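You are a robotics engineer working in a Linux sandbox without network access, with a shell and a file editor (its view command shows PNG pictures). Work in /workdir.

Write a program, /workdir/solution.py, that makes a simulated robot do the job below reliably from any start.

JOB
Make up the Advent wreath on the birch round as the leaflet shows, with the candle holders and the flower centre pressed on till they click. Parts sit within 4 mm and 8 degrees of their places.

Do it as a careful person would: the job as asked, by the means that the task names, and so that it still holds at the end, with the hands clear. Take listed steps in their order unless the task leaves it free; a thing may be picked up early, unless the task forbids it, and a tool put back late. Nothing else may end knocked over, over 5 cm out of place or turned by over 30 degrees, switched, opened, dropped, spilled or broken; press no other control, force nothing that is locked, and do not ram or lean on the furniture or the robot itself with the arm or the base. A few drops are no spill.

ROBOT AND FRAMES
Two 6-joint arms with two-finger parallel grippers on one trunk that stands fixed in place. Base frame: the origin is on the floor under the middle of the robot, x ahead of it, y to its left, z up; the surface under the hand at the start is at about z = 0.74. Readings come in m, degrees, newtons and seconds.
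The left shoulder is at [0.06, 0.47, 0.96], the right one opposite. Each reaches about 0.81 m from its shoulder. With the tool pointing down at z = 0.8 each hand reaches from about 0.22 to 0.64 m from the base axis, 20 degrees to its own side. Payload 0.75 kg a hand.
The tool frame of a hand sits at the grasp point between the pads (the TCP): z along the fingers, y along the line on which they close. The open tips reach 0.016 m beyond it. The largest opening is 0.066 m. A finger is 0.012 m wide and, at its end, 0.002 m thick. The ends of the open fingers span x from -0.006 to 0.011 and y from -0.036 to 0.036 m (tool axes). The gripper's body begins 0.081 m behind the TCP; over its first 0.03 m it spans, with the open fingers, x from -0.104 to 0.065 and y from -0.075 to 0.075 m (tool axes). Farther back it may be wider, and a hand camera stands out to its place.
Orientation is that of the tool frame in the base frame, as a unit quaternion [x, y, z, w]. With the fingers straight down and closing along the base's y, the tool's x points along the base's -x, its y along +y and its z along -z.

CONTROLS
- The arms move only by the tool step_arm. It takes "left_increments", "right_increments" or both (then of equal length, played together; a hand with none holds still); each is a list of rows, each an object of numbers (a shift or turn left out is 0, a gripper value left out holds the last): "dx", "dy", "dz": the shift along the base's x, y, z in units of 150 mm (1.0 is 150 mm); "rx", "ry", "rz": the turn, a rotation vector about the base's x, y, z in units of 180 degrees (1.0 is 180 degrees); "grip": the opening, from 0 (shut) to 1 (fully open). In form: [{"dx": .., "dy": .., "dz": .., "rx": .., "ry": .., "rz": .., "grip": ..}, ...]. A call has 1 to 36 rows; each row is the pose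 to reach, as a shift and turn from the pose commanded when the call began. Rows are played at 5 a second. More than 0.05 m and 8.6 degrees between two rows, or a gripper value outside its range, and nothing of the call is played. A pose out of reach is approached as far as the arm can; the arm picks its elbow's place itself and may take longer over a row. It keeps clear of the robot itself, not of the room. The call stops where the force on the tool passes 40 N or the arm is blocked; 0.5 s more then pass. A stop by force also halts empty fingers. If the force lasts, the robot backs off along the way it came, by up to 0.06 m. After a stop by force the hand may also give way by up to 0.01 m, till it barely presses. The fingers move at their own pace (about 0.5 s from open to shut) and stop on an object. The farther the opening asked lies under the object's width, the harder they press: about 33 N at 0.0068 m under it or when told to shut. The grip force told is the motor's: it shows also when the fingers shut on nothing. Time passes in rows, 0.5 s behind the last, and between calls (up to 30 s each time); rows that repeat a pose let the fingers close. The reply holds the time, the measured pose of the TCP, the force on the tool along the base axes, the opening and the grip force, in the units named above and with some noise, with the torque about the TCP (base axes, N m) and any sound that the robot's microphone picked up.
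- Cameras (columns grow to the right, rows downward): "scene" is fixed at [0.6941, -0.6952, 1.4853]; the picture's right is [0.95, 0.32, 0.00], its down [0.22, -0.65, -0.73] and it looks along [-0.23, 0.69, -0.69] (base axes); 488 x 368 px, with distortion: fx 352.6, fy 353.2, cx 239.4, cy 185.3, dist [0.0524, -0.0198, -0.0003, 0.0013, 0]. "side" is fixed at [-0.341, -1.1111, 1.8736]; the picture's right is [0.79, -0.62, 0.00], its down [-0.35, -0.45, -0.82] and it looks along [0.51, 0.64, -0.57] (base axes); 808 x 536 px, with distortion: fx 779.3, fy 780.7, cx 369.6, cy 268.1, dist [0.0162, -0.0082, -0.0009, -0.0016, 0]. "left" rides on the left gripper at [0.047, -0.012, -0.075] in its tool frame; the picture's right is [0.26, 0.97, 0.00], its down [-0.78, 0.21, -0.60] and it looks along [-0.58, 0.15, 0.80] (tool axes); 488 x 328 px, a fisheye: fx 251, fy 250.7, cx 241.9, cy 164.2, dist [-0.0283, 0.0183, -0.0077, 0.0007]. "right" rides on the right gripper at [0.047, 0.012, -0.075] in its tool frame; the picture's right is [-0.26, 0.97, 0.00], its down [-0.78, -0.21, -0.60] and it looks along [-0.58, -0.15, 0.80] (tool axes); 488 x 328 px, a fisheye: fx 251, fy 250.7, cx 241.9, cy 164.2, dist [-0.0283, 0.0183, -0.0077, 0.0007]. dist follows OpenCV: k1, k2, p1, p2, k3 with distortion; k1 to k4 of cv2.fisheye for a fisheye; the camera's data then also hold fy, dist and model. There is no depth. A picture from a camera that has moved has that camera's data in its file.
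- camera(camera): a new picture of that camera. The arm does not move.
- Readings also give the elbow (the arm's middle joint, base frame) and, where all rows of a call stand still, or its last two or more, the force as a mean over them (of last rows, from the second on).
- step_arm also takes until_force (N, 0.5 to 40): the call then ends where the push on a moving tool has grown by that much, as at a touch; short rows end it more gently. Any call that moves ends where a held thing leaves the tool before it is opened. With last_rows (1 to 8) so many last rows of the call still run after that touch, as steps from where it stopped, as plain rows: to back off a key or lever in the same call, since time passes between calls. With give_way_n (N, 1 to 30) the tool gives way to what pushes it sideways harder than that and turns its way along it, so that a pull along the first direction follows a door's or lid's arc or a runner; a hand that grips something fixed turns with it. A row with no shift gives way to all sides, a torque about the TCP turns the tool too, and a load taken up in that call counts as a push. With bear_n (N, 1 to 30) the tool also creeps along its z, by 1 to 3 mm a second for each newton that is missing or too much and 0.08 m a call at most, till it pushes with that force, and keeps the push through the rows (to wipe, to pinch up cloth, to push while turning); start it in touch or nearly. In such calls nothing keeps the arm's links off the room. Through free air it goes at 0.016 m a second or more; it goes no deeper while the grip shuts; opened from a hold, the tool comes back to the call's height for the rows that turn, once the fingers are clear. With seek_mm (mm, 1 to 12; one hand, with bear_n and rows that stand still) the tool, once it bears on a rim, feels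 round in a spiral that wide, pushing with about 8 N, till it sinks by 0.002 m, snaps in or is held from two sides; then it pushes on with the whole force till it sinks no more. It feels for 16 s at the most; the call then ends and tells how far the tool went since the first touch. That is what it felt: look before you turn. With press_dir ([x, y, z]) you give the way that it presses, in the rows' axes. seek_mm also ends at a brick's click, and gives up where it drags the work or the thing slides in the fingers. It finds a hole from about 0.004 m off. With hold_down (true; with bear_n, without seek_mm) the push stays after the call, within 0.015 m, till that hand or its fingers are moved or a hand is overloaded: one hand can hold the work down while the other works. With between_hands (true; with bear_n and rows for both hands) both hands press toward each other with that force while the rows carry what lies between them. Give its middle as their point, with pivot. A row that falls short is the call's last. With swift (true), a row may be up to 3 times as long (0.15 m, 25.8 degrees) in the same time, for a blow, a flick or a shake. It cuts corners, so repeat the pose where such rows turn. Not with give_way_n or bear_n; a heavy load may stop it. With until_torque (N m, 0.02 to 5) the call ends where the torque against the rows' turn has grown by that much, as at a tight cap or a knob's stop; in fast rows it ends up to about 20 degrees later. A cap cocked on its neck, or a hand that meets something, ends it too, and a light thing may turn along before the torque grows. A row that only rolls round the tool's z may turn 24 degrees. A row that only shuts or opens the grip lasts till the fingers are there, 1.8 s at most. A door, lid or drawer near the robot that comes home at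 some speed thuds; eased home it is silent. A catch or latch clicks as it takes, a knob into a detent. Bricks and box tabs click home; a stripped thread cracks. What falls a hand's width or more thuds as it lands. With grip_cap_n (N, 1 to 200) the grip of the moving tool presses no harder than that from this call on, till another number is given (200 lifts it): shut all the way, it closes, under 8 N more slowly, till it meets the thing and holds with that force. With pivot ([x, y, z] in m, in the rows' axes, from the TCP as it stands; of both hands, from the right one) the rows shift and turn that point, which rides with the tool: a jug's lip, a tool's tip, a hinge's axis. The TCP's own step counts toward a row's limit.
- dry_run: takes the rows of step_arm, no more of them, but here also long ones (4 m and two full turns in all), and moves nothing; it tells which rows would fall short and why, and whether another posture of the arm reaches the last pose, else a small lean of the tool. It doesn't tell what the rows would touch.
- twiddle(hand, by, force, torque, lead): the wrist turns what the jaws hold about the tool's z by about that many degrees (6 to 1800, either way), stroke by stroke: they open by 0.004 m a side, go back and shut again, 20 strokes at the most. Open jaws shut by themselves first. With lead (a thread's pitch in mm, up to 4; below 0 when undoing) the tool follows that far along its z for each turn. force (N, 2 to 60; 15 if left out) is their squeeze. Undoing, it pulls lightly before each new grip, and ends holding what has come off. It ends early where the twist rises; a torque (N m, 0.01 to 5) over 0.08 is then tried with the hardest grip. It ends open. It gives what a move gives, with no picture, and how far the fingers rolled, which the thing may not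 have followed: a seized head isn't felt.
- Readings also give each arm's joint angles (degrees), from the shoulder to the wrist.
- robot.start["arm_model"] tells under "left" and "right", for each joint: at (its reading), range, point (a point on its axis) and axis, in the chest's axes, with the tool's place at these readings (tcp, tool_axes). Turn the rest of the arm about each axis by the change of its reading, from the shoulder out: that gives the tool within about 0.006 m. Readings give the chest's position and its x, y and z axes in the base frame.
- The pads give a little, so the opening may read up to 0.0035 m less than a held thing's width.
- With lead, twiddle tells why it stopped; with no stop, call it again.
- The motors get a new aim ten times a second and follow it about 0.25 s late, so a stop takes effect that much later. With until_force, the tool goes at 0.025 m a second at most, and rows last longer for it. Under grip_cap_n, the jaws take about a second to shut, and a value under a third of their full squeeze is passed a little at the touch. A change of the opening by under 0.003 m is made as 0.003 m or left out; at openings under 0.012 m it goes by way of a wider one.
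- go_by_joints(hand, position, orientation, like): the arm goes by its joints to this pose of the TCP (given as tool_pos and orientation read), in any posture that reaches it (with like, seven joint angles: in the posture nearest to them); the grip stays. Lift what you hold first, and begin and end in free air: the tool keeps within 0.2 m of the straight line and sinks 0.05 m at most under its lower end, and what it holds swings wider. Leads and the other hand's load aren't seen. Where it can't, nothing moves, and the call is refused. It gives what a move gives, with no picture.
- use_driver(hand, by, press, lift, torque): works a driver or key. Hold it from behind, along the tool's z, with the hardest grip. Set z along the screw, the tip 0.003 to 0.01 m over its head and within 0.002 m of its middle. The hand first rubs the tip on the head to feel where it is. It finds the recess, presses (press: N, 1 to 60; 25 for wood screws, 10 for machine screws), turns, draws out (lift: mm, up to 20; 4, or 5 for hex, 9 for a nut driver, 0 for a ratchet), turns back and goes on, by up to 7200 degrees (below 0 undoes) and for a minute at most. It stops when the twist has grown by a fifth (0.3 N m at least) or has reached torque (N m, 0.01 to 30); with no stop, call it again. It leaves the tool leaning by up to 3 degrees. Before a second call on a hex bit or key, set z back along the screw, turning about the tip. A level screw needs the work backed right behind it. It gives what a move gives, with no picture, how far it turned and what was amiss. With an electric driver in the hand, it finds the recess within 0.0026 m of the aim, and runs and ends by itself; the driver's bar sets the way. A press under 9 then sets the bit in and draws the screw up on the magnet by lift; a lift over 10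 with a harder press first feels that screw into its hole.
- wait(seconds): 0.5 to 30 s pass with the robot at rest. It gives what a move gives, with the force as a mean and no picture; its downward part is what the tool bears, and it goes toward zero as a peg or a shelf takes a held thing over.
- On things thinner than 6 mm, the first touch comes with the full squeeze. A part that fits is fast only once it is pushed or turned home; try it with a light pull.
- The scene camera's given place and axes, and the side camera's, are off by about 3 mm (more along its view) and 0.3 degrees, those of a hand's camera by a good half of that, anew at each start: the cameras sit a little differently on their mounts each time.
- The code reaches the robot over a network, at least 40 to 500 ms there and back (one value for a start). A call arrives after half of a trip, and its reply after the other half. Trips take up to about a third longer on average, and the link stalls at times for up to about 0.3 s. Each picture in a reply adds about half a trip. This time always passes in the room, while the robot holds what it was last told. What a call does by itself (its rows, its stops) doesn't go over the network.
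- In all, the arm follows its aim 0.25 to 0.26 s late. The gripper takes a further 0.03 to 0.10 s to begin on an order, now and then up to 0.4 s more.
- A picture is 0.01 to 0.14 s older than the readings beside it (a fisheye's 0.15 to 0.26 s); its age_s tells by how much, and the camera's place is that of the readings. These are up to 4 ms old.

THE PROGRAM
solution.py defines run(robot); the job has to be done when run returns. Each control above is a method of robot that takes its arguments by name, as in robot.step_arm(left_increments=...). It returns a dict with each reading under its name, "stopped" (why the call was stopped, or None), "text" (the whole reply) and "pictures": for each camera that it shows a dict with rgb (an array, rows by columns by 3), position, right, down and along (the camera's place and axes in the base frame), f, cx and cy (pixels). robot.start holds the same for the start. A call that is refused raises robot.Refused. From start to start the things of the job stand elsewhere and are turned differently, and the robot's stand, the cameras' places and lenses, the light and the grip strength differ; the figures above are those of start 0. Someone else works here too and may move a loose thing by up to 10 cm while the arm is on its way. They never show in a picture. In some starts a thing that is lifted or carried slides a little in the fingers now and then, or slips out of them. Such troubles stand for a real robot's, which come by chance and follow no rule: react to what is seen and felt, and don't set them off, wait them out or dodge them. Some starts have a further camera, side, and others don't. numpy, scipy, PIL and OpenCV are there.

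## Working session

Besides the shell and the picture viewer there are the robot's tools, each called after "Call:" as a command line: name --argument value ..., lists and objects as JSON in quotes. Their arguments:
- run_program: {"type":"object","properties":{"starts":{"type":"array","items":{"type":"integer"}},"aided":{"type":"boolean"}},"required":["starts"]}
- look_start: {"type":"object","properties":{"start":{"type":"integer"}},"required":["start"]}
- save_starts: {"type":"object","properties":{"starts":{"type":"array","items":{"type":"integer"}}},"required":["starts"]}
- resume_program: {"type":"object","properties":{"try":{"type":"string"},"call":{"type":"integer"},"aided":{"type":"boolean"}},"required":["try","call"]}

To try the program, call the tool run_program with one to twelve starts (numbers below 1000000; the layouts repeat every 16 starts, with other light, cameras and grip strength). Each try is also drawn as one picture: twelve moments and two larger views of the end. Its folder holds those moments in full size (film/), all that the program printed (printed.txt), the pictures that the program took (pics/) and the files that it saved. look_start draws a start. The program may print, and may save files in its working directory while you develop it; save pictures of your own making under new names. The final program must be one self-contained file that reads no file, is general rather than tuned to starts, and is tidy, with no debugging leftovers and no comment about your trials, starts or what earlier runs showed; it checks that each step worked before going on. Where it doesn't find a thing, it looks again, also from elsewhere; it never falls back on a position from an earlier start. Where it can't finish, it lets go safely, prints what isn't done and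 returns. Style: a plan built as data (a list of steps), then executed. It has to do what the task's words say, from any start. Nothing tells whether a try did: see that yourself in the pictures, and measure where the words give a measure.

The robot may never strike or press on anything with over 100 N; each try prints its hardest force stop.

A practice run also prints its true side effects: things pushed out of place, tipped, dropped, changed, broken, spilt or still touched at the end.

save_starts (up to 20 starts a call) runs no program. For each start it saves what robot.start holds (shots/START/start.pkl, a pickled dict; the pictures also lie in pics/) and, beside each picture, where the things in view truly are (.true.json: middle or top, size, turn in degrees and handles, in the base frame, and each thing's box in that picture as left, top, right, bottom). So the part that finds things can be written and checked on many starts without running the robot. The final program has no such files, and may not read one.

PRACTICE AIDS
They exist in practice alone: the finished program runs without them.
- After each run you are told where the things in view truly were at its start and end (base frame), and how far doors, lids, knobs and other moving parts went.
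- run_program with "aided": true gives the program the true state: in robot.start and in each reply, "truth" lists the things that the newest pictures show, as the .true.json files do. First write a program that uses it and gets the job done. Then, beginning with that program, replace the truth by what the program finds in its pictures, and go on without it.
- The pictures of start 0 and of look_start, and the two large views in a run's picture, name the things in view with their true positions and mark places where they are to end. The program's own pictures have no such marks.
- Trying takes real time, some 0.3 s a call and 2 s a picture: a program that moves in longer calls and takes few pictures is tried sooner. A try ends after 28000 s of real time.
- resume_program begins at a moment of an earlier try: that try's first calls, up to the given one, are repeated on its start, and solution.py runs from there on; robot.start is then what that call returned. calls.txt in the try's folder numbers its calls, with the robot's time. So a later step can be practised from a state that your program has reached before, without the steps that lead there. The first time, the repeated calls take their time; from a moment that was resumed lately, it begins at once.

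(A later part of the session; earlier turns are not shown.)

```bash
cd /workdir; cat src/a5_sight.py src/a6_search.py src/a7_moves.py
```

```text
# ------------------------------------------------------------------- sight

def outline(view, part, spacing=3.0):
    """For each piece: its colour, points on its share of the silhouette, and their normals in the picture."""
    hulls = []
    for colour, points in part.kind.pieces:
        points = carry(part.frame, points)
        pixels = view.project(points)
        order = cv2.convexHull(np.float32(pixels), returnPoints=False)[:, 0]
        order = np.r_[order, order[0]]
        edges = np.diff(pixels[order], axis=0)
        hulls.append((colour, points[order], pixels[order[:-1]], edges, unit(edges[:, ::-1] * [1, -1])))
    for colour, points, corners, edges, normals in hulls:
        way = np.r_[0, np.cumsum(norm(edges))]
        stops = np.arange(0, way[-1], spacing)
        rim = np.stack([np.interp(stops, way, axis) for axis in points.T], -1)
        pixels, free = view.project(rim), np.ones(len(rim), bool)
        for _, _, other, _, outward in hulls:
            if other is not corners:
                free &= (pixels @ outward.T - np.sum(other * outward, 1)).max(1) > 1.5
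        if free.any():
            yield colour, rim[free], normals[np.searchsorted(way, stops[free], "right") - 1]
    if faces(view, part) > 0.2:
        rim = carry(part.frame, lathe(part.kind.bore[None], int(8 + 3 * part.kind.bore[1] / MM)))
        pixels = view.project(rim)
        normals = unit((np.roll(pixels, 1, 0) - np.roll(pixels, -1, 0))[:, ::-1] * [1, -1])
        yield "bore", rim, normals * np.sign(normals[0] @ (pixels[0] - pixels.mean(0)))


def faces(view, part):
    """How squarely a part's bore is turned to a camera."""
    if part.kind.bore is None:
        return -1
    height = part.kind.bore[0]
    return unit(view.eye - part.foot - height * part.axis) @ part.axis * np.sign(height - part.kind.middle)


def trace(world, view, part, reach):
    """Outline points and normals, how far along these the picture has its edge, and how surely."""
    found, steps = [], np.arange(-2 * reach - 10, 2 * reach + 11) / 2
    for colour, points, normals in outline(view, part):
        lines = view.project(points)[:, None] + steps[:, None] * normals[:, None]
        clear, shades = cv2.erode(sample(view.clear, lines), np.ones((1, 5))), sample(view.smooth, lines)
        span = 5 if colour == "scales" else 3
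        own = cv2.blur(sample(view.colours[colour], lines), (2 * span - 1, 1))
        drop = np.clip(np.roll(own, span, 1) - np.roll(own, -span, 1), 0, 2) / 2
        sharp = norm(np.gradient(shades, axis=1)) / (norm(shades) + 40) / 0.03
        strength = drop if colour == "scales" else np.minimum(2 * drop, 1) * (sharp + 0.3 * drop)
        best = 10 + np.argmax((strength * np.exp(-0.5 * (steps / reach)**2))[:, 10:-10], 1)
        left, peak, right = (strength[np.arange(len(best)), best + k] for k in (-1, 0, 1))
        offset = steps[best] + 0.5 * np.clip((right - left) / (2 * np.maximum(2 * peak - left - right, 1e-6)), -1, 1)
        sure = np.minimum(peak * 2, 1) * clear[np.arange(len(best)), best] * clear[:, len(steps) // 2]
        sure *= world.in_sight(view.eye, points)
        noise = 0.6 + (1.5 * MM if colour == "scales" else 0) * view.focal[0] / norm(part.middle - view.eye)
        found.append(np.c_[points, normals, offset, sure, np.full(len(best), noise)])
    return np.vstack(found)


def doubt(shift, spin, frame=np.eye(4)):
    """The information in a guess that may be off by these shifts and turns along a frame's axes."""
    axes = np.kron(np.eye(2), frame[:3, :3])
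    return axes @ np.diag(np.r_[np.broadcast_to(shift, 3), np.broadcast_to(spin, 3)]**-2.0) @ axes.T


def fit(world, part, views, known, reaches=(10, 6, 4, 3, 2, 2), guess=None):
    """The part moved till its outline lies on the edges in the views."""
    guess = guess or part
    for reach in reaches:
        slopes, rows = [], []
        for view in views:
            found = trace(world, view, part, reach)
            points, normals = found[:, :3], found[:, 3:5]
            push = np.stack([np.sum((view.project(points + d) - view.project(points)) * normals, 1) / 1e-5
                             for d in np.eye(3) * 1e-5], -1)
            slopes.append(np.c_[push, np.cross(points - part.middle, push)])
            rows.append(found[:, 5:])
        slope, (offset, sure, noise) = np.vstack(slopes), np.vstack(rows).T
        change, astray = np.zeros(6), part.change_from(guess)
        for tolerance in (reach / 2, 1.5, 1.5):
            weighted = slope.T * sure / (1 + ((offset - slope @ change) / noise / tolerance)**2) / noise**2 / 3
            change = np.linalg.solve(known + weighted @ slope, weighted @ offset - known @ astray)
        part = part.changed(change)
    return part


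def likeness(view, part):
    """How well a part's pieces are filled with their colours, less the spill around; and the share in view."""
    pixels = [view.project(carry(part.frame, points)) for _, points in part.kind.pieces]
    labels = np.zeros(view.clear.shape, np.uint8)
    for label, piece in enumerate(pixels, 1):
        fill(labels, piece, label)
    inside = labels > 0
    around = (cv2.dilate(labels, disc(9)) > 0) & ~inside
    own = sum(np.sum((view.colours[colour] * view.clear)[labels == label])
              for label, (colour, _) in enumerate(part.kind.pieces, 1))
    spill = np.sum((np.maximum(view.colours[part.kind.colour], 0) * view.clear)[around])
    seen = view.clear[inside].sum()
    return (own - spill) / (seen + 20), seen / max(cv2.contourArea(cv2.convexHull(np.float32(np.vstack(pixels)))), seen, 1)


# ------------------------------------------------------------------ search

def fibonacci(count):
    height = 1 - (2 * np.arange(count) + 1) / count
    return np.sqrt(1 - height**2)[:, None] * heading(np.arange(count) * np.pi * (3 - 5**0.5)) + height[:, None] * UP


AXES = np.vstack([UP, fibonacci(900)[:730]])
AXIS_FRAMES = np.array([swing(UP, axis) for axis in AXES])
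REST_TILTS = {CENTRE: (90,), CANDLE: (90,), HOLDER: (45, 104)}


def colour_spots(world, kind, views):
    """Places where the views agree on a kind's colour, the likeliest first."""
    grid = carry(world.mat, lattice(range(-312, 250, 6), range(-540, 660, 6), range(745, 826, 8)))
    height = world.fixed_distance(grid)
    grid = grid[(height > min(kind.middle, kind.core) - 7 * MM) & (height < kind.middle + 5 * MM)]
    votes, voters = np.zeros((2, len(grid)))
    for view in views:
        pixels, far = view.project(grid), norm(grid - view.eye)
        weight = world.in_sight(view.eye, grid) * np.minimum(0.3 / far, 1)**3
        for size, share in ((0.55, 0.7), (1.0, 0.3)):
            half = (size * kind.core * view.focal[0] / far + 0.5)[:, None]
            low, high = (np.rint(pixels + 0.5 + side * half).astype(int) for side in (-1, 1))
            area = np.prod(high - low, 1)
            (x0, y0), (x1, y1) = (np.clip(corner, 0, view.clear.shape[::-1]).T for corner in (low, high))
            for tally, image in ((votes, view.colours[kind.colour] * view.clear), (voters, view.clear)):
                sums = cv2.integral(image)
                tally += share * weight * (sums[y1, x1] - sums[y0, x1] - sums[y1, x0] + sums[y0, x0]) / area
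    scores = votes / (voters + 0.7)
    while scores.max() > -0.1:
        spot = grid[np.argmax(scores)]
        scores[norm(grid - spot) < max(1.4 * kind.core, 0.018)] = -1
        yield spot


def unrest(world, kind, middle, frames):
    """For each turn of a part about its middle: how many mm it is sunk in, hovering or free to topple."""
    points = middle + (kind.hull - kind.middle * UP) @ frames.transpose(0, 2, 1)
    axes, gaps = frames[:, :, 2], world.distance(points)
    falling = unit(axes * axes[:, 2:] - UP)
    body = kind.hull[:, 2] > kind.middle / 2
    topple = world.distance(points[:, body] + 4 * MM * falling[:, None]).min(1) + 1.5 * MM
    propped = gaps[:, kind.hull[:, 2] < 1 * MM].min(1) * (axes[:, 2] > np.cos(70 * DEG))
    faults = [-gaps.min(1) - 2.5 * MM, np.maximum(gaps.min(1), propped) - 2.5 * MM, topple * (np.abs(axes[:, 2]) < np.cos(12 * DEG))]
    return np.sum(np.clip(faults, 0, 12 * MM), 0) / MM


def pin_signs(world, view, kind, middle, axes=AXES):
    """For each axis, how much a view speaks for a pick's pin (and cap) lying along it."""
    points = middle + (np.linspace(1.5, 20 if kind is BAUBLE else 13, 9)[:, None] * MM - kind.middle) * axes[:, None]
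    rays = unit(points - view.eye)
    passing = np.sum((middle - points) * rays, -1)
    hidden = (passing < 0) & (norm(middle - points - passing[..., None] * rays) < kind.core + 2 * MM)
    flank = unit(np.cross(axes[:, None], rays)) * 5.5 * MM
    pixels = view.project(points)
    left, centre, right = (sample(view.colours["pin"], view.project(points + side * flank)) for side in (-1, 0, 1))
    signs = np.clip((centre - np.maximum(left, right)) * 1.5, -0.3, 1.3) - 0.3
    if kind is BAUBLE:
        signs[:, -3:] = sample(view.colours["brass"], pixels[:, -3:])
    return np.mean(signs * sample(view.clear, pixels) * ~hidden * world.in_sight(view.eye, points), 1)


def bore_sign(view, part):
    """How much a view speaks for the bore of the flower centre being at this end."""
    inner, outer = (sample(view.colours["bore"], view.project(carry(part.frame, lathe(np.array([[0, radius]]), 12)))[None]).mean()
                    for radius in (1.3 * MM, 6.5 * MM))
    shown = sample(view.clear, view.project(part.foot)[None, None])[0, 0]
    return np.clip(inner - outer - 0.7, -1, 1) * np.clip(3 * faces(view, part) - 0.6, 0, 1) * shown


def match(world, part, views):
    """How much like the part the views look where it should be; near views count more."""
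    scores, shares = np.array([likeness(view, part) for view in views]).T
    weights = shares * [world.in_sight(view.eye, part.points + 3 * MM * UP).mean()**2 / norm(view.eye - part.middle)**2 for view in views]
    return scores @ weights / (weights.sum() + 1.5)


def showing(world, views, point, count):
    """The nearest views that show a point."""
    shown = [view for view in views if sample(view.clear, view.project(point)[None, None]) > 0.5 and world.in_sight(view.eye, point + 6 * MM * UP)]
    return sorted(shown, key=lambda view: norm(view.eye - point))[:count]


def recognise(world, kind, middle, views):
    """The resting pose of a part near a point that explains the views best, how well, and whether its ends are certain."""
    loose, level = doubt(12 * MM, 0.3), doubt(12 * MM, (0.03, 0.03, 0.3))
    if kind.leaves:
        seeds = [kind.at(middle, UP, spin) for spin in np.arange(4) * np.pi / 2 / kind.leaves]
        parts = [fit(world, seed, views, doubt(20 * MM, (0.1, 0.1, 0.5)), (14, 10, 10, 6, 4, 3, 2, 2)) for seed in seeds]
    elif kind in REST_TILTS:
        axes = [np.sin(tilt * DEG) * heading(k * np.pi / 4) + np.cos(tilt * DEG) * UP for tilt in REST_TILTS[kind] for k in range(8)]
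        parts = [fit(world, kind.at(middle, axis), views[:3], loose, (10, 6, 4)) for axis in axes + [-UP]]
        parts = sorted(parts, key=lambda part: -match(world, part, views[:3]))[:3]
        parts = [fit(world, part, views, loose, (6, 4, 2, 2)) for part in parts] + [fit(world, kind.at(middle), views, level)]
    else:
        parts = [fit(world, kind.at(middle), views, level)]
        part = parts[0]
        for _ in range(2):
            signs = sum(pin_signs(world, view, kind, part.middle) * min(0.2 / norm(view.eye - part.middle), 1) for view in views)
            support = signs - 0.08 * unrest(world, kind, part.middle, AXIS_FRAMES)
            part = fit(world, kind.at(part.middle, AXES[np.argmax(support)]), views, doubt(5 * MM, 0.07), (6, 3, 2))
        parts.append(part)

    def judged(part):
        socketed = world.socket(part) is not None
        faults = -5 if socketed else unrest(world, kind, part.middle, part.frame[None, :3, :3])[0]
        sign = signs[np.argmax(AXES @ part.axis)] if kind in (CONE, BAUBLE) else 0
        sign += sum(bore_sign(view, part) for view in views) if kind is CENTRE else 0
        merit = match(world, part, views) - 0.02 * faults + 0.25 * np.clip(sign, -1, 1.5) - 0.03 * part.tilt
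        certain = socketed or sign > 0.6 or (kind not in (CONE, BAUBLE) and (kind is not CENTRE or part.tilt < 20 * DEG))
        return part, merit, certain and merit > 0.4

    return max(map(judged, parts), key=lambda verdict: verdict[1])


def take_stock(world, views, wanted):
    """Add parts to the world's loose ones, up to the wanted number of each kind."""
    for kind, count in wanted.items():
        for spot, _ in zip(colour_spots(world, kind, views), range(40)):
            if sum(part.kind is kind for part in world.loose) >= count:
                break
            near = showing(world, views, spot, 4)
            if len(near) > 1 and not world.taken(spot, 5 * MM):
                part, merit, _ = recognise(world, kind, spot, near)
                if merit > 0.3 and not world.taken(part.middle, 2 * MM):
                    world.loose.append(part)


def in_hand(world, views, held):
    """The pose of a held part in the tool frame, and its likeness; the first view is that hand's own."""
    tool = views[0].tool
    guess = held.moved(tool)
    known = doubt(np.array([2.5, 1.5, 2.5]) * MM, np.array([2, 10, 2]) * DEG, tool)
    seeds = [guess.changed(np.r_[slide * guess.axis, tip * tool[:3, 1]])
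             for slide, tip in ((0, 0), (0, 0.25), (0, -0.25), (0, 0.55), (0, -0.55), (0.007, 0), (-0.007, 0), (-0.014, 0))]

    def alike(part):
        return np.mean([likeness(view, part)[0] for view in views])

    def score(part):
        pin = np.mean([pin_signs(world, view, part.kind, part.middle, part.axis[None]) for view in views]) if part.kind in (CONE, BAUBLE) else 0
        return alike(part) + 0.3 * pin - 2 * norm(part.middle - guess.middle) - 0.08 * angle_between(part.axis, guess.axis)

    part = max((fit(world, seed, views, known, (8, 5, 3, 3)) for seed in seeds), key=score)
    part = fit(world, part, views, known, (3, 2, 2), guess)
    return part.moved(inverse(tool)), alike(part)


# ------------------------------------------------------------------ travel

TRAVEL_GAP = 0.018


def raised(arm, tool, lift):
    """A tool frame lifted, and drawn in as far as the arm's reach demands."""
    tool = shifted(tool, lift * UP)
    wrist = tool[:3, 3] - WRIST_TO_TCP * tool[:3, 2] - arm.shoulder
    excess = norm(wrist[:2]) - np.sqrt((WRIST_REACH - 2 * MM)**2 - wrist[2]**2)
    return shifted(tool, -max(excess, 0) * heading(bearing(wrist)))


def travel(world, arm, tool, opening=None, alone=True, **options):
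    """Go to a tool frame over everything on the table, as low as is safe."""
    other = arm.other
    if alone:
        park(world, other)
    shape = np.vstack([arm.shape, hand_points(opening)]) if opening else arm.shape
    start, neighbour = arm.tool, cKDTree(carry(other.tool, other.shape))

    def gap(frame):
        points = carry(frame, shape)
        return min(world.clearance(points), neighbour.query(points, distance_upper_bound=0.05)[0].min() - 0.012)

    start_gap, end_gap = min(gap(start), TRAVEL_GAP) - 2 * MM, min(gap(tool), TRAVEL_GAP) - 2 * MM
    for level in (0, 0.82, 0.85, 0.88, 0.91, 0.95, 1.0):
        up, down = (raised(arm, end, max(level - end[2, 3], 0)) for end in (start, tool))
        rise = between(start, up, 0.02) if level > start[2, 3] else []
        fall = between(down, tool, 0.015) if level > tool[2, 3] else []
        across = sweep(arm.shoulder, arm.joints_for(up), arm.joints_for(down))
        needs = [start_gap] * len(rise) + [end_gap] * len(fall)
        for q in across:
            place = arm.tool_at(q)[:3, 3]
            needs.append(min(TRAVEL_GAP, start_gap + 0.3 * norm(place - start[:3, 3]), end_gap + 0.3 * norm(place - tool[:3, 3])))
        if all(gap(frame) > need for frame, need in zip(rise + fall + [arm.tool_at(q) for q in across], needs)):
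            break
    else:
        if tool is not arm.home:
            raise Trouble("no free way")
    arm.drive([arm.joints_for(frame) for frame in rise] + across + [arm.joints_for(frame) for frame in fall],
              grip=opening, **options)


def park(world, arm):
    if norm(arm.tool[:3, 3] - arm.home[:3, 3]) > 0.05:
        travel(world, arm, arm.home, alone=False)


def at_ease(arm, tool):
    """How awkward a tool frame is for an arm; None if it is out of reach."""
    q = solve(arm.shoulder, tool)
    if q is None:
        return None
    stretch = norm(tool[:3, 3] - WRIST_TO_TCP * tool[:3, 2] - arm.shoulder)
    return (max(0, stretch - 0.555) / 0.025)**2 + (max(0, 28 * DEG - q[4]) / (9 * DEG))**2 + (q[3] / 2.2)**2 + (q[5] / 3)**2


def looking(arm, target, yaw, lean, distance, below=17 * DEG):
    """The tool frame whose camera has a target this far off, in the clear part of its picture."""
    rotation = attitude(yaw, lean)
    return pose(target - rotation @ (distance * np.array([-np.sin(below), 0, np.cos(below)]) + arm.mount[:3, 3]), rotation)


def look_at(world, arm, target, aside, dip, distance, beside=None):
    """Picture a target from as near to the wished side, dip and distance as is free and in reach.

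    Points that the other hand may take up are given as beside; without them it is parked.
    """
    options, shape = [], hand_points(MAX_OPENING)
    neighbour = cKDTree(np.zeros((1, 3)) if beside is None else beside)
    for astray in np.arange(-90, 91, 15) * DEG:
        for steeper in np.array([-12, 0, 12, 25, 40]) * DEG:
            for farther in (0, 0.03, 0.07):
                for below in np.array([12, 24, 36]) * DEG:
                    yaw = bearing(target - arm.shoulder) + aside + astray
                    tool = looking(arm, target, yaw, np.pi / 2 - dip - steeper - below, distance + farther, below)
                    effort = at_ease(arm, tool)
                    if effort is not None:
                        options.append((0.15 * effort + (astray / 0.6)**2 + (steeper / 0.25)**2 + farther / 0.04 + 2 * abs(below - 0.4), tool))
    for _, tool in sorted(options, key=lambda option: option[0]):
        eye = carry(tool, arm.mount[:3, 3])
        sight, hand = target + unit(eye - target) * np.arange(0.03 if beside is not None else 0.045, distance, 0.01)[:, None], carry(tool, shape)
        if world.clearance(sight) > 6 * MM and world.clearance(hand) > 0.02 and neighbour.query(hand)[0].min() > 0.035:
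            travel(world, arm, tool, opening=MAX_OPENING, alone=beside is None, rest=1)
            return arm.look()
    return None
```

```bash
cd /workdir; cat src/a8_grips.py src/a9_actions.py
```

```text
# ---------------------------------------------------------------- planning

STEM_TOP, HOLDER_FOOT = 0.805, ROUND_TOP - 0.0155
# The width in the fingers, and the height of either the pads' middle or the fingertips' lower corner.
GRIPS = {GREEN: (16, 5.2, "corner"), RED: (16, 5.2, "corner"), CENTRE: (17.4, 3.5, "corner"), HOLDER: (27.6, 19.5, "corner"),
         CONE: (35, 31, "pad"), BAUBLE: (33.4, 37.8, "pad"), CANDLE: (20.6, 70, "pad")}
PLACING_LEANS, ALL_LEANS = np.arange(0, 71, 5) * DEG, np.arange(-130, 131, 10) * DEG
TURNS = np.arange(0, 360, 10) * DEG


@dataclass(frozen=True)
class Place:
    """Where a part belongs, in the frame of the round. It starts to go in at the height of the mouth."""
    kind: Kind
    hole: int | None
    foot: float
    mouth: float
    spin: float = 0.0
    clicks: bool = False

    @property
    def part(self):
        spot = np.zeros(2) if self.hole is None else holes_of(0, 0, 0)[self.hole, :2]
        return Part(self.kind, pose(np.r_[spot, self.foot], rot_z(self.spin)))


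def width_of(kind):
    return GRIPS[kind][0] * MM


def gripped(kind, lean):
    """A part in the tool frame, its foot turned by lean from the fingers' way toward the camera."""
    _, height, by = GRIPS[kind]
    axis = -np.array([np.sin(lean), 0, np.cos(lean)])
    anchor = np.array([1.5, 0, 9 if kind is CANDLE else 6])
    if by == "corner":
        depth = 6 * np.sin(lean)**2
        anchor, height = np.array([1.5 + 5 * np.clip(3 * lean, -1, 1), 0, 16 - depth]), height + depth * np.cos(lean)
    return Part(kind, pose((anchor - height * axis) * MM, rot_y(np.pi + lean)))


def way_back(tool):
    """The direction in which open fingers come and go: up and back, in their own plane."""
    return unit(UP - tool[2, 1] * tool[:3, 1] - tool[:3, 2])


def crowding(world, tool, opening):
    """A cost for the hand's nearness to things, there and on its way back; None if it would touch."""
    shape = hand_points(opening)
    needs = np.where(shape[:, 2] > 0, 1.5, np.where(shape[:, 2] > -70 * MM, 3.5, 7)) * MM
    cost = 0
    for back in (0, 0.015, 0.04):
        spare = world.distance(carry(shifted(tool, back * way_back(tool)), shape)) - needs
        if spare.min() < 0:
            return None
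        cost += sum(np.exp(-spare[needs == need].min() / (5 * MM)) for need in set(needs))
    return cost


def handling(world, arm, tool, kind, lift=0.045):
    """The cost of taking or leaving a part with this tool frame, and the opening to use; None if it can't be done."""
    if tool[2, 2] > -0.25 or abs(tool[2, 1]) > 0.65:
        return None
    efforts = [at_ease(arm, tool), at_ease(arm, shifted(tool, lift * UP))]
    if None in efforts:
        return None
    for extra, penalty in ((0.016, 0), (0.009, 1.5)):
        cost = crowding(world, tool, width_of(kind) + extra)
        if cost is not None:
            return cost + penalty + np.mean(efforts) + 8 * tool[2, 1]**2, width_of(kind) + extra
    return None


@dataclass
class Grasp:
    cost: float
    arm: Arm
    lean: float
    tool: np.ndarray
    opening: float


def grasps(world, arm, part, leans):
    """All ways for an arm to take a part."""
    found = []
    for lean in (lean for lean in leans if GRIPS[part.kind][2] == "pad" or abs(lean) < 91 * DEG):
        from_part = inverse(gripped(part.kind, lean).frame)
        for roll in TURNS:
            tool = part.frame @ pose(np.zeros(3), rot_z(roll)) @ from_part
            result = handling(world, arm, tool, part.kind)
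            if result:
                found.append(Grasp(result[0], arm, lean, tool, result[1]))
    return found


def placings(world, arm, place, held):
    """All ways to put a held part in its place: cost, tool frame and opening, the best first."""
    kind, target, found = place.kind, place.part.moved(world.wreath), []
    mouth = np.r_[target.foot[:2], place.mouth + 3 * MM]
    for spin in np.arange(kind.leaves) * 2 * np.pi / kind.leaves if kind.leaves else TURNS:
        tool = target.frame @ pose(np.zeros(3), rot_z(spin)) @ inverse(held.frame)
        result = handling(world, arm, tool, kind, place.mouth - place.foot + 0.015)
        if result:
            eye = carry(tool, arm.mount[:3, 3]) + (place.mouth - place.foot + 8 * MM) * UP
            blind = place.hole is not None and world.clearance(mouth + np.linspace(0.25, 0.9, 9)[:, None] * (eye - mouth)) < 3 * MM
            askew = np.sin(bearing(tool[:3, 1]) - bearing(target.foot - arm.shoulder) - np.pi / 2)**2
            found.append((result[0] + 2 * blind * (not place.clicks) + (6 if place.clicks else 0.7) * askew, tool, result[1]))
    return sorted(found, key=lambda option: option[0])


def direct_moves(world, part, places):
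    """For each place that one grasp can take a part to: the cost and that grasp."""
    moves, ends = {}, {}
    for arm in world.arms:
        for grasp in sorted(grasps(world, arm, part, PLACING_LEANS), key=lambda grasp: grasp.cost):
            cost = grasp.cost + ((grasp.lean - (10 if places[0].clicks else 35) * DEG) / (20 * DEG))**2
            for place in places:
                key = arm, place, grasp.lean, part.kind.leaves and id(grasp)
                if place not in moves or cost < moves[place][0]:
                    if key not in ends:
                        ends[key] = placings(world.without(part), arm, place, part.moved(inverse(grasp.tool)))
                    if ends[key] and (place not in moves or cost + ends[key][0][0] < moves[place][0]):
                        moves[place] = cost + ends[key][0][0], grasp
    return moves


# ----------------------------------------------------------------- actions

TCP = np.zeros(3)
INSPECTION = ((-45, 42), (45, 42), (0, 28), (-85, 30), (85, 30), (0, 70))


def nearest_arm(world, point):
    return min(world.arms, key=lambda arm: norm(arm.shoulder - point))


def inspect(world, part):
    """Look closely at a loose part till its pose is certain, and put that pose in the world."""
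    arm, others, views, merit = nearest_arm(world, part.middle), world.without(part), [], 0
    for aside, dip in INSPECTION:
        view = look_at(world, arm, part.middle, aside * DEG, dip * DEG, 0.12 + 1.5 * part.kind.radius)
        views += [view] if view else []
        if view and len(views) > 1:
            found, merit, certain = recognise(others, part.kind, part.middle, views)
            debug('inspect', found, merit, certain)
            if certain or merit < 0.2:
                break
    world.loose = others.loose
    if merit < 0.3:
        raise Lost(part)
    world.loose.append(found)
    return found


def open_holes(world):
    return sorted(set(range(12)) - {place.hole for place in world.filled})


def follow_round(world, views, slack, holes=None):
    sightings = [world.calibration.sighting(view, open_holes(world) if holes is None else holes, max(slack, 2 * MM)) for view in views]
    agreed = world.calibration.follow(sightings, slack)
    debug('holes', [s[2].tolist() for s in sightings], world.calibration.miss, world.calibration.spot / [MM, MM, DEG])
    return agreed


def approach(world, grasp):
    """Bring the open hand to just before a grasp and take a picture."""
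    travel(world, grasp.arm, shifted(grasp.tool, 0.04 * way_back(grasp.tool)), opening=grasp.opening, rest=1)
    return grasp.arm.look()


def close_in(arm, tool):
    """Slide the open fingers into a grasp and shut them."""
    back, point = way_back(tool), 0.01 * UP
    arm.line(shifted(tool, 0.018 * back), pace=0.008)
    arm.settle(point, carry(tool, point) + 0.016 * back, [2.5 * MM] * 3, 4)
    arm.nudge(point, carry(tool, point) + 0.006 * back)
    arm.settle(point, carry(tool, point), [1.2 * MM, 1.2 * MM, 0.9 * MM], 6)
    debug('close_in', (carry(arm.tool, point) - carry(tool, point)) / MM, turn_of(arm.tool[:3, :3] @ tool[:3, :3].T) / DEG)
    before = arm.tool
    arm.set_grip(0)
    return before


def let_go(arm, opening):
    """Open the fingers and draw them back."""
    arm.load = None
    arm.set_grip(opening)
    arm.line(shifted(arm.tool, 0.04 * way_back(arm.tool)), pace=0.007, rest=1)


def pick_up(world, part, grasp):
    arm, view = grasp.arm, approach(world, grasp)
    seen = fit(world, part, [view], doubt([1.5 * MM, 1.5 * MM, 0.7 * MM], 1 * DEG), (8, 4, 2, 2))
    debug('pre-grasp', seen.change_from(part) / np.repeat([MM, DEG], 3), likeness(view, seen))
    if likeness(view, seen)[0] < 0.2 or norm(seen.middle - part.middle) > 5 * MM:
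        raise Trouble(f"the {part.kind.name} is not where it was")
    held = seen.moved(inverse(close_in(arm, shifted(grasp.tool, seen.middle - part.middle))))
    debug('grip', arm.width / MM)
    if abs(arm.width + 1 * MM - width_of(part.kind)) > (7 if part.kind is CONE else 4) * MM:
        let_go(arm, grasp.opening + 0.008)
        raise Trouble(f"the fingers missed the {part.kind.name}")
    world.loose.remove(part)
    arm.load = held.moved(pose([0, -held.middle[1], 0]))
    arm.line(shifted(arm.tool, 0.03 * UP), pace=0.005, rest=1)


def watch(world, arm, place):
    """Bring the other hand's camera to where it sees the load and its place from the side."""
    helper, mouth = arm.other, np.r_[place.part.moved(world.wreath).foot[:2], place.mouth + 4 * MM]
    room = np.vstack([carry(shifted(arm.tool, shift), np.vstack([arm.shape, hand_points(arm.width + 0.016)]))
                      for shift in (TCP, (place.foot - place.mouth - 0.016) * UP, 0.03 * way_back(arm.tool))])
    aside = wrap(bearing(arm.tool[:3, 1]) - bearing(mouth - helper.shoulder), np.pi)
    view = look_at(world, helper, mouth, aside, 28 * DEG, 0.17, room)
    if view is None:
        raise Trouble("no side view of the place")
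    return view


def measure(world, arm, place, side=None, slack=0.5 * MM):
    """Find the load and its place in both cameras; returns the place."""
    own, side = arm.look(), side or arm.other.look()
    if arm.width < width_of(arm.load.kind) / 2:
        raise Lost(arm.load.moved(arm.tool))
    load = arm.load.moved(own.tool)
    hiding = [load.points + shift * UP for shift in (0, -1.5 * MM)]
    follow_round(world, [own.without(*hiding), side.without(*own.fingers, *hiding)], slack)
    own, side, target = own.place(), side.place(), place.part.moved(world.wreath)
    before = [part.points for part in world.parts if part.kind.leaves == 0 and norm(part.middle - side.eye) < norm(load.middle - side.eye) - 0.02]
    held, score = in_hand(world, [own, side.without(*own.fingers, *before)], arm.load)
    load = held.moved(own.tool)
    debug('in hand', held.change_from(arm.load) / np.repeat([MM, DEG], 3), score, load, 'off', (load.foot - np.r_[target.foot[:2], place.mouth]) / MM)
    arm.load = held
    return target


def draw_round(world, spot):
    """Slide the round by its stem."""
    arm = world.arms[0]
    middle = world.calibration.middle
    tool = pose(middle + 0.026 * UP, attitude(bearing(middle - arm.shoulder), 35 * DEG))
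    tool = shifted(tool, -0.008 * tool[:3, 2])
    follow_round(world, [approach(world, Grasp(0, arm, 0, tool, 0.024))], 0.01)
    tool = shifted(tool, world.calibration.middle - middle)
    stem = carry(inverse(close_in(arm, tool)), world.calibration.middle + 0.026 * UP) * [1, 0, 1]
    debug('stem', arm.width / MM)
    start = carry(arm.tool, stem)
    goal = np.r_[spot, start[2]]
    for _ in range(12):
        left = goal - carry(arm.tool, stem)
        debug('  drag', left / MM, arm.force)
        if norm(left[:2]) < 4 * MM:
            break
        arm.shift(left * min(1, 0.03 / norm(left)), rows=5, rest=1)
    arm.relax()
    world.calibration.spot[:2] = carry(arm.tool, stem)[:2]
    let_go(arm, 0.03)
    follow_round(world, [look_at(world, arm, world.calibration.middle, 0, 55 * DEG, 0.25)], 0.01)


def line_up(world, arm, place):
    """Bring the load upright just over its place; returns that place and the opening to let go with."""
    for attempt in range(4):
        options = placings(world, arm, place, arm.load)
        if not options:
            raise Trouble(f"no way to set the {place.kind.name} in as it is held")
        _, tool, opening = min(options, key=lambda option: option[0] + (1 + 20 * attempt) * norm(turn_of(option[1][:3, :3] @ arm.tool[:3, :3].T)))
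        tool = shifted(tool, (place.mouth - place.foot + 0.014) * UP)
        near = attempt and norm(tool[:3, 3] - arm.tool[:3, 3]) < 0.02 and norm(turn_of(tool[:3, :3] @ arm.tool[:3, :3].T)) < 12 * DEG
        if near:
            arm.line(tool, rest=1)
        else:
            travel(world, arm, tool, rest=1)
        target = measure(world, arm, place, None if near else watch(world, arm, place), 2 * MM)
        load = arm.load.moved(arm.tool)
        spin = wrap(load.change_from(target)[5], 2 * np.pi / place.kind.leaves) if place.kind.leaves else 0
        if load.tilt < 2.5 * DEG and abs(spin) < 3 * DEG:
            break
    return target, opening


def lower(arm, point, spot, levels, tries=2):
    """Take a point of the tool down over a spot, level by level; False where something holds it up."""
    for level in levels:
        for _ in range(tries):
            miss = arm.nudge(point, np.r_[spot[:2], level], learn=False)
            debug('  lower', level / MM, miss / MM, (arm.q - arm.aim) / DEG)
            if miss[2] < 1.5 * MM:
                break
        else:
            return False
    return True


def peck(arm, mouth):
    """Try to start the load's foot into a mouth, pushing only a little; tells how deep it seems to be."""
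    foot = arm.load.foot
    for _ in range(3):
        arm.settle(foot, mouth + 2 * MM * UP, [0.4 * MM, 0.4 * MM, 1.3 * MM], 12)
        debug('hover', (carry(arm.tool, foot) - mouth) / MM)
        for _ in range(5):
            height = (carry(arm.tool, foot) - mouth)[2]
            miss = arm.nudge(foot, mouth + max(height - 2.5 * MM, -3 * MM) * UP, (1, 1, 0.25), height > 2 * MM)
            off = carry(arm.tool, foot) - mouth
            debug('  peck', off / MM)
            if off[2] < -1.5 * MM or (height < 0.7 * MM and off[2] > height - 0.4 * MM):
                return -off[2]
            if norm(off[:2]) > 0.9 * MM and off[2] > -0.5 * MM:
                break
    return -off[2]


def enter(world, arm, place):
    """Start the load into its place."""
    target, opening = line_up(world, arm, place)
    mouth = np.r_[target.foot[:2], place.mouth]
    arm.settle(arm.load.foot, mouth + 7 * MM * UP, [1.5 * MM, 1.5 * MM, 2 * MM], 4)
    for _ in range(8):
        peck(arm, mouth)
        mouth[:2] = measure(world, arm, place).foot[:2]
        if carry(arm.tool, arm.load.foot)[2] < place.mouth - 1.3 * MM:
            return place.part.moved(world.wreath), opening
        debug('blocked')
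        arm.nudge(arm.load.foot, carry(arm.tool, arm.load.foot) + 4 * MM * UP, learn=False)
        if arm.load.moved(arm.tool).tilt > 5 * DEG:
            target, opening = line_up(world, arm, place)
            mouth[:2] = target.foot[:2]
    raise Trouble(f"the {place.kind.name} won't go in")


def press(world, arm, place):
    """Push the load straight down, harder and harder, till it clicks."""
    start, point = arm.tool, arm.load.middle
    try:
        for push in (4, 8, 12, 16, 20, 25, 30, 35):
            q = arm.joints_for(shifted(start, (carry(arm.tool, point) - carry(start, point)) * UP))
            lead = jacobian(lambda q: carry(arm.tool_at(q), point), q).T @ (-push * UP) / STIFFNESS
            reply = arm.pull(q + lead - np.where(np.abs(lead) < 0.2 * DEG, 0, np.where(lead > 0, LAG_UP, LAG_DOWN)), rest=2)
            debug('  press', push, (carry(arm.tool, point) - carry(start, point)) / MM, arm.force, turn_of(arm.tool[:3, :3] @ start[:3, :3].T) / DEG, (arm.q - arm.aim) / DEG)
            measure(world, arm, place)
            if "snap" in reply["text"]:
                return True
    except Stopped:
        return "snap" in arm.reply["text"]
    finally:
        arm.relax()
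    return False


def set_in(world, arm, place):
    with world.calibration.supple():
        target, opening = enter(world, arm, place)
        grip = arm.load.foot + arm.load.axis * ((0.008 * UP - arm.load.foot) @ arm.load.axis)
        height = norm(grip - arm.load.foot)
        lower(arm, grip, target.foot, np.arange(carry(arm.tool, grip)[2] - 3 * MM, place.foot + height, -3 * MM), 3)
        measure(world, arm, place)
        if place.clicks:
            debug('clicked', press(world, arm, place))
        let_go(arm, opening)
        views = [arm.look(), arm.other.look()]
        follow_round(world, views, 1 * MM, set(open_holes(world)) - {place.hole})
        target = place.part.moved(world.wreath)
        seen = fit(world, target, views, doubt([1 * MM, 1 * MM, 5 * MM], 4 * DEG))
        debug('placed', seen.change_from(target) / np.repeat([MM, DEG], 3), [likeness(view, seen)[0].round(2) for view in views], seen)
    if likeness(views[0], seen)[0] < 0.2:
        raise Lost(target)
    world.filled.append(place)
```

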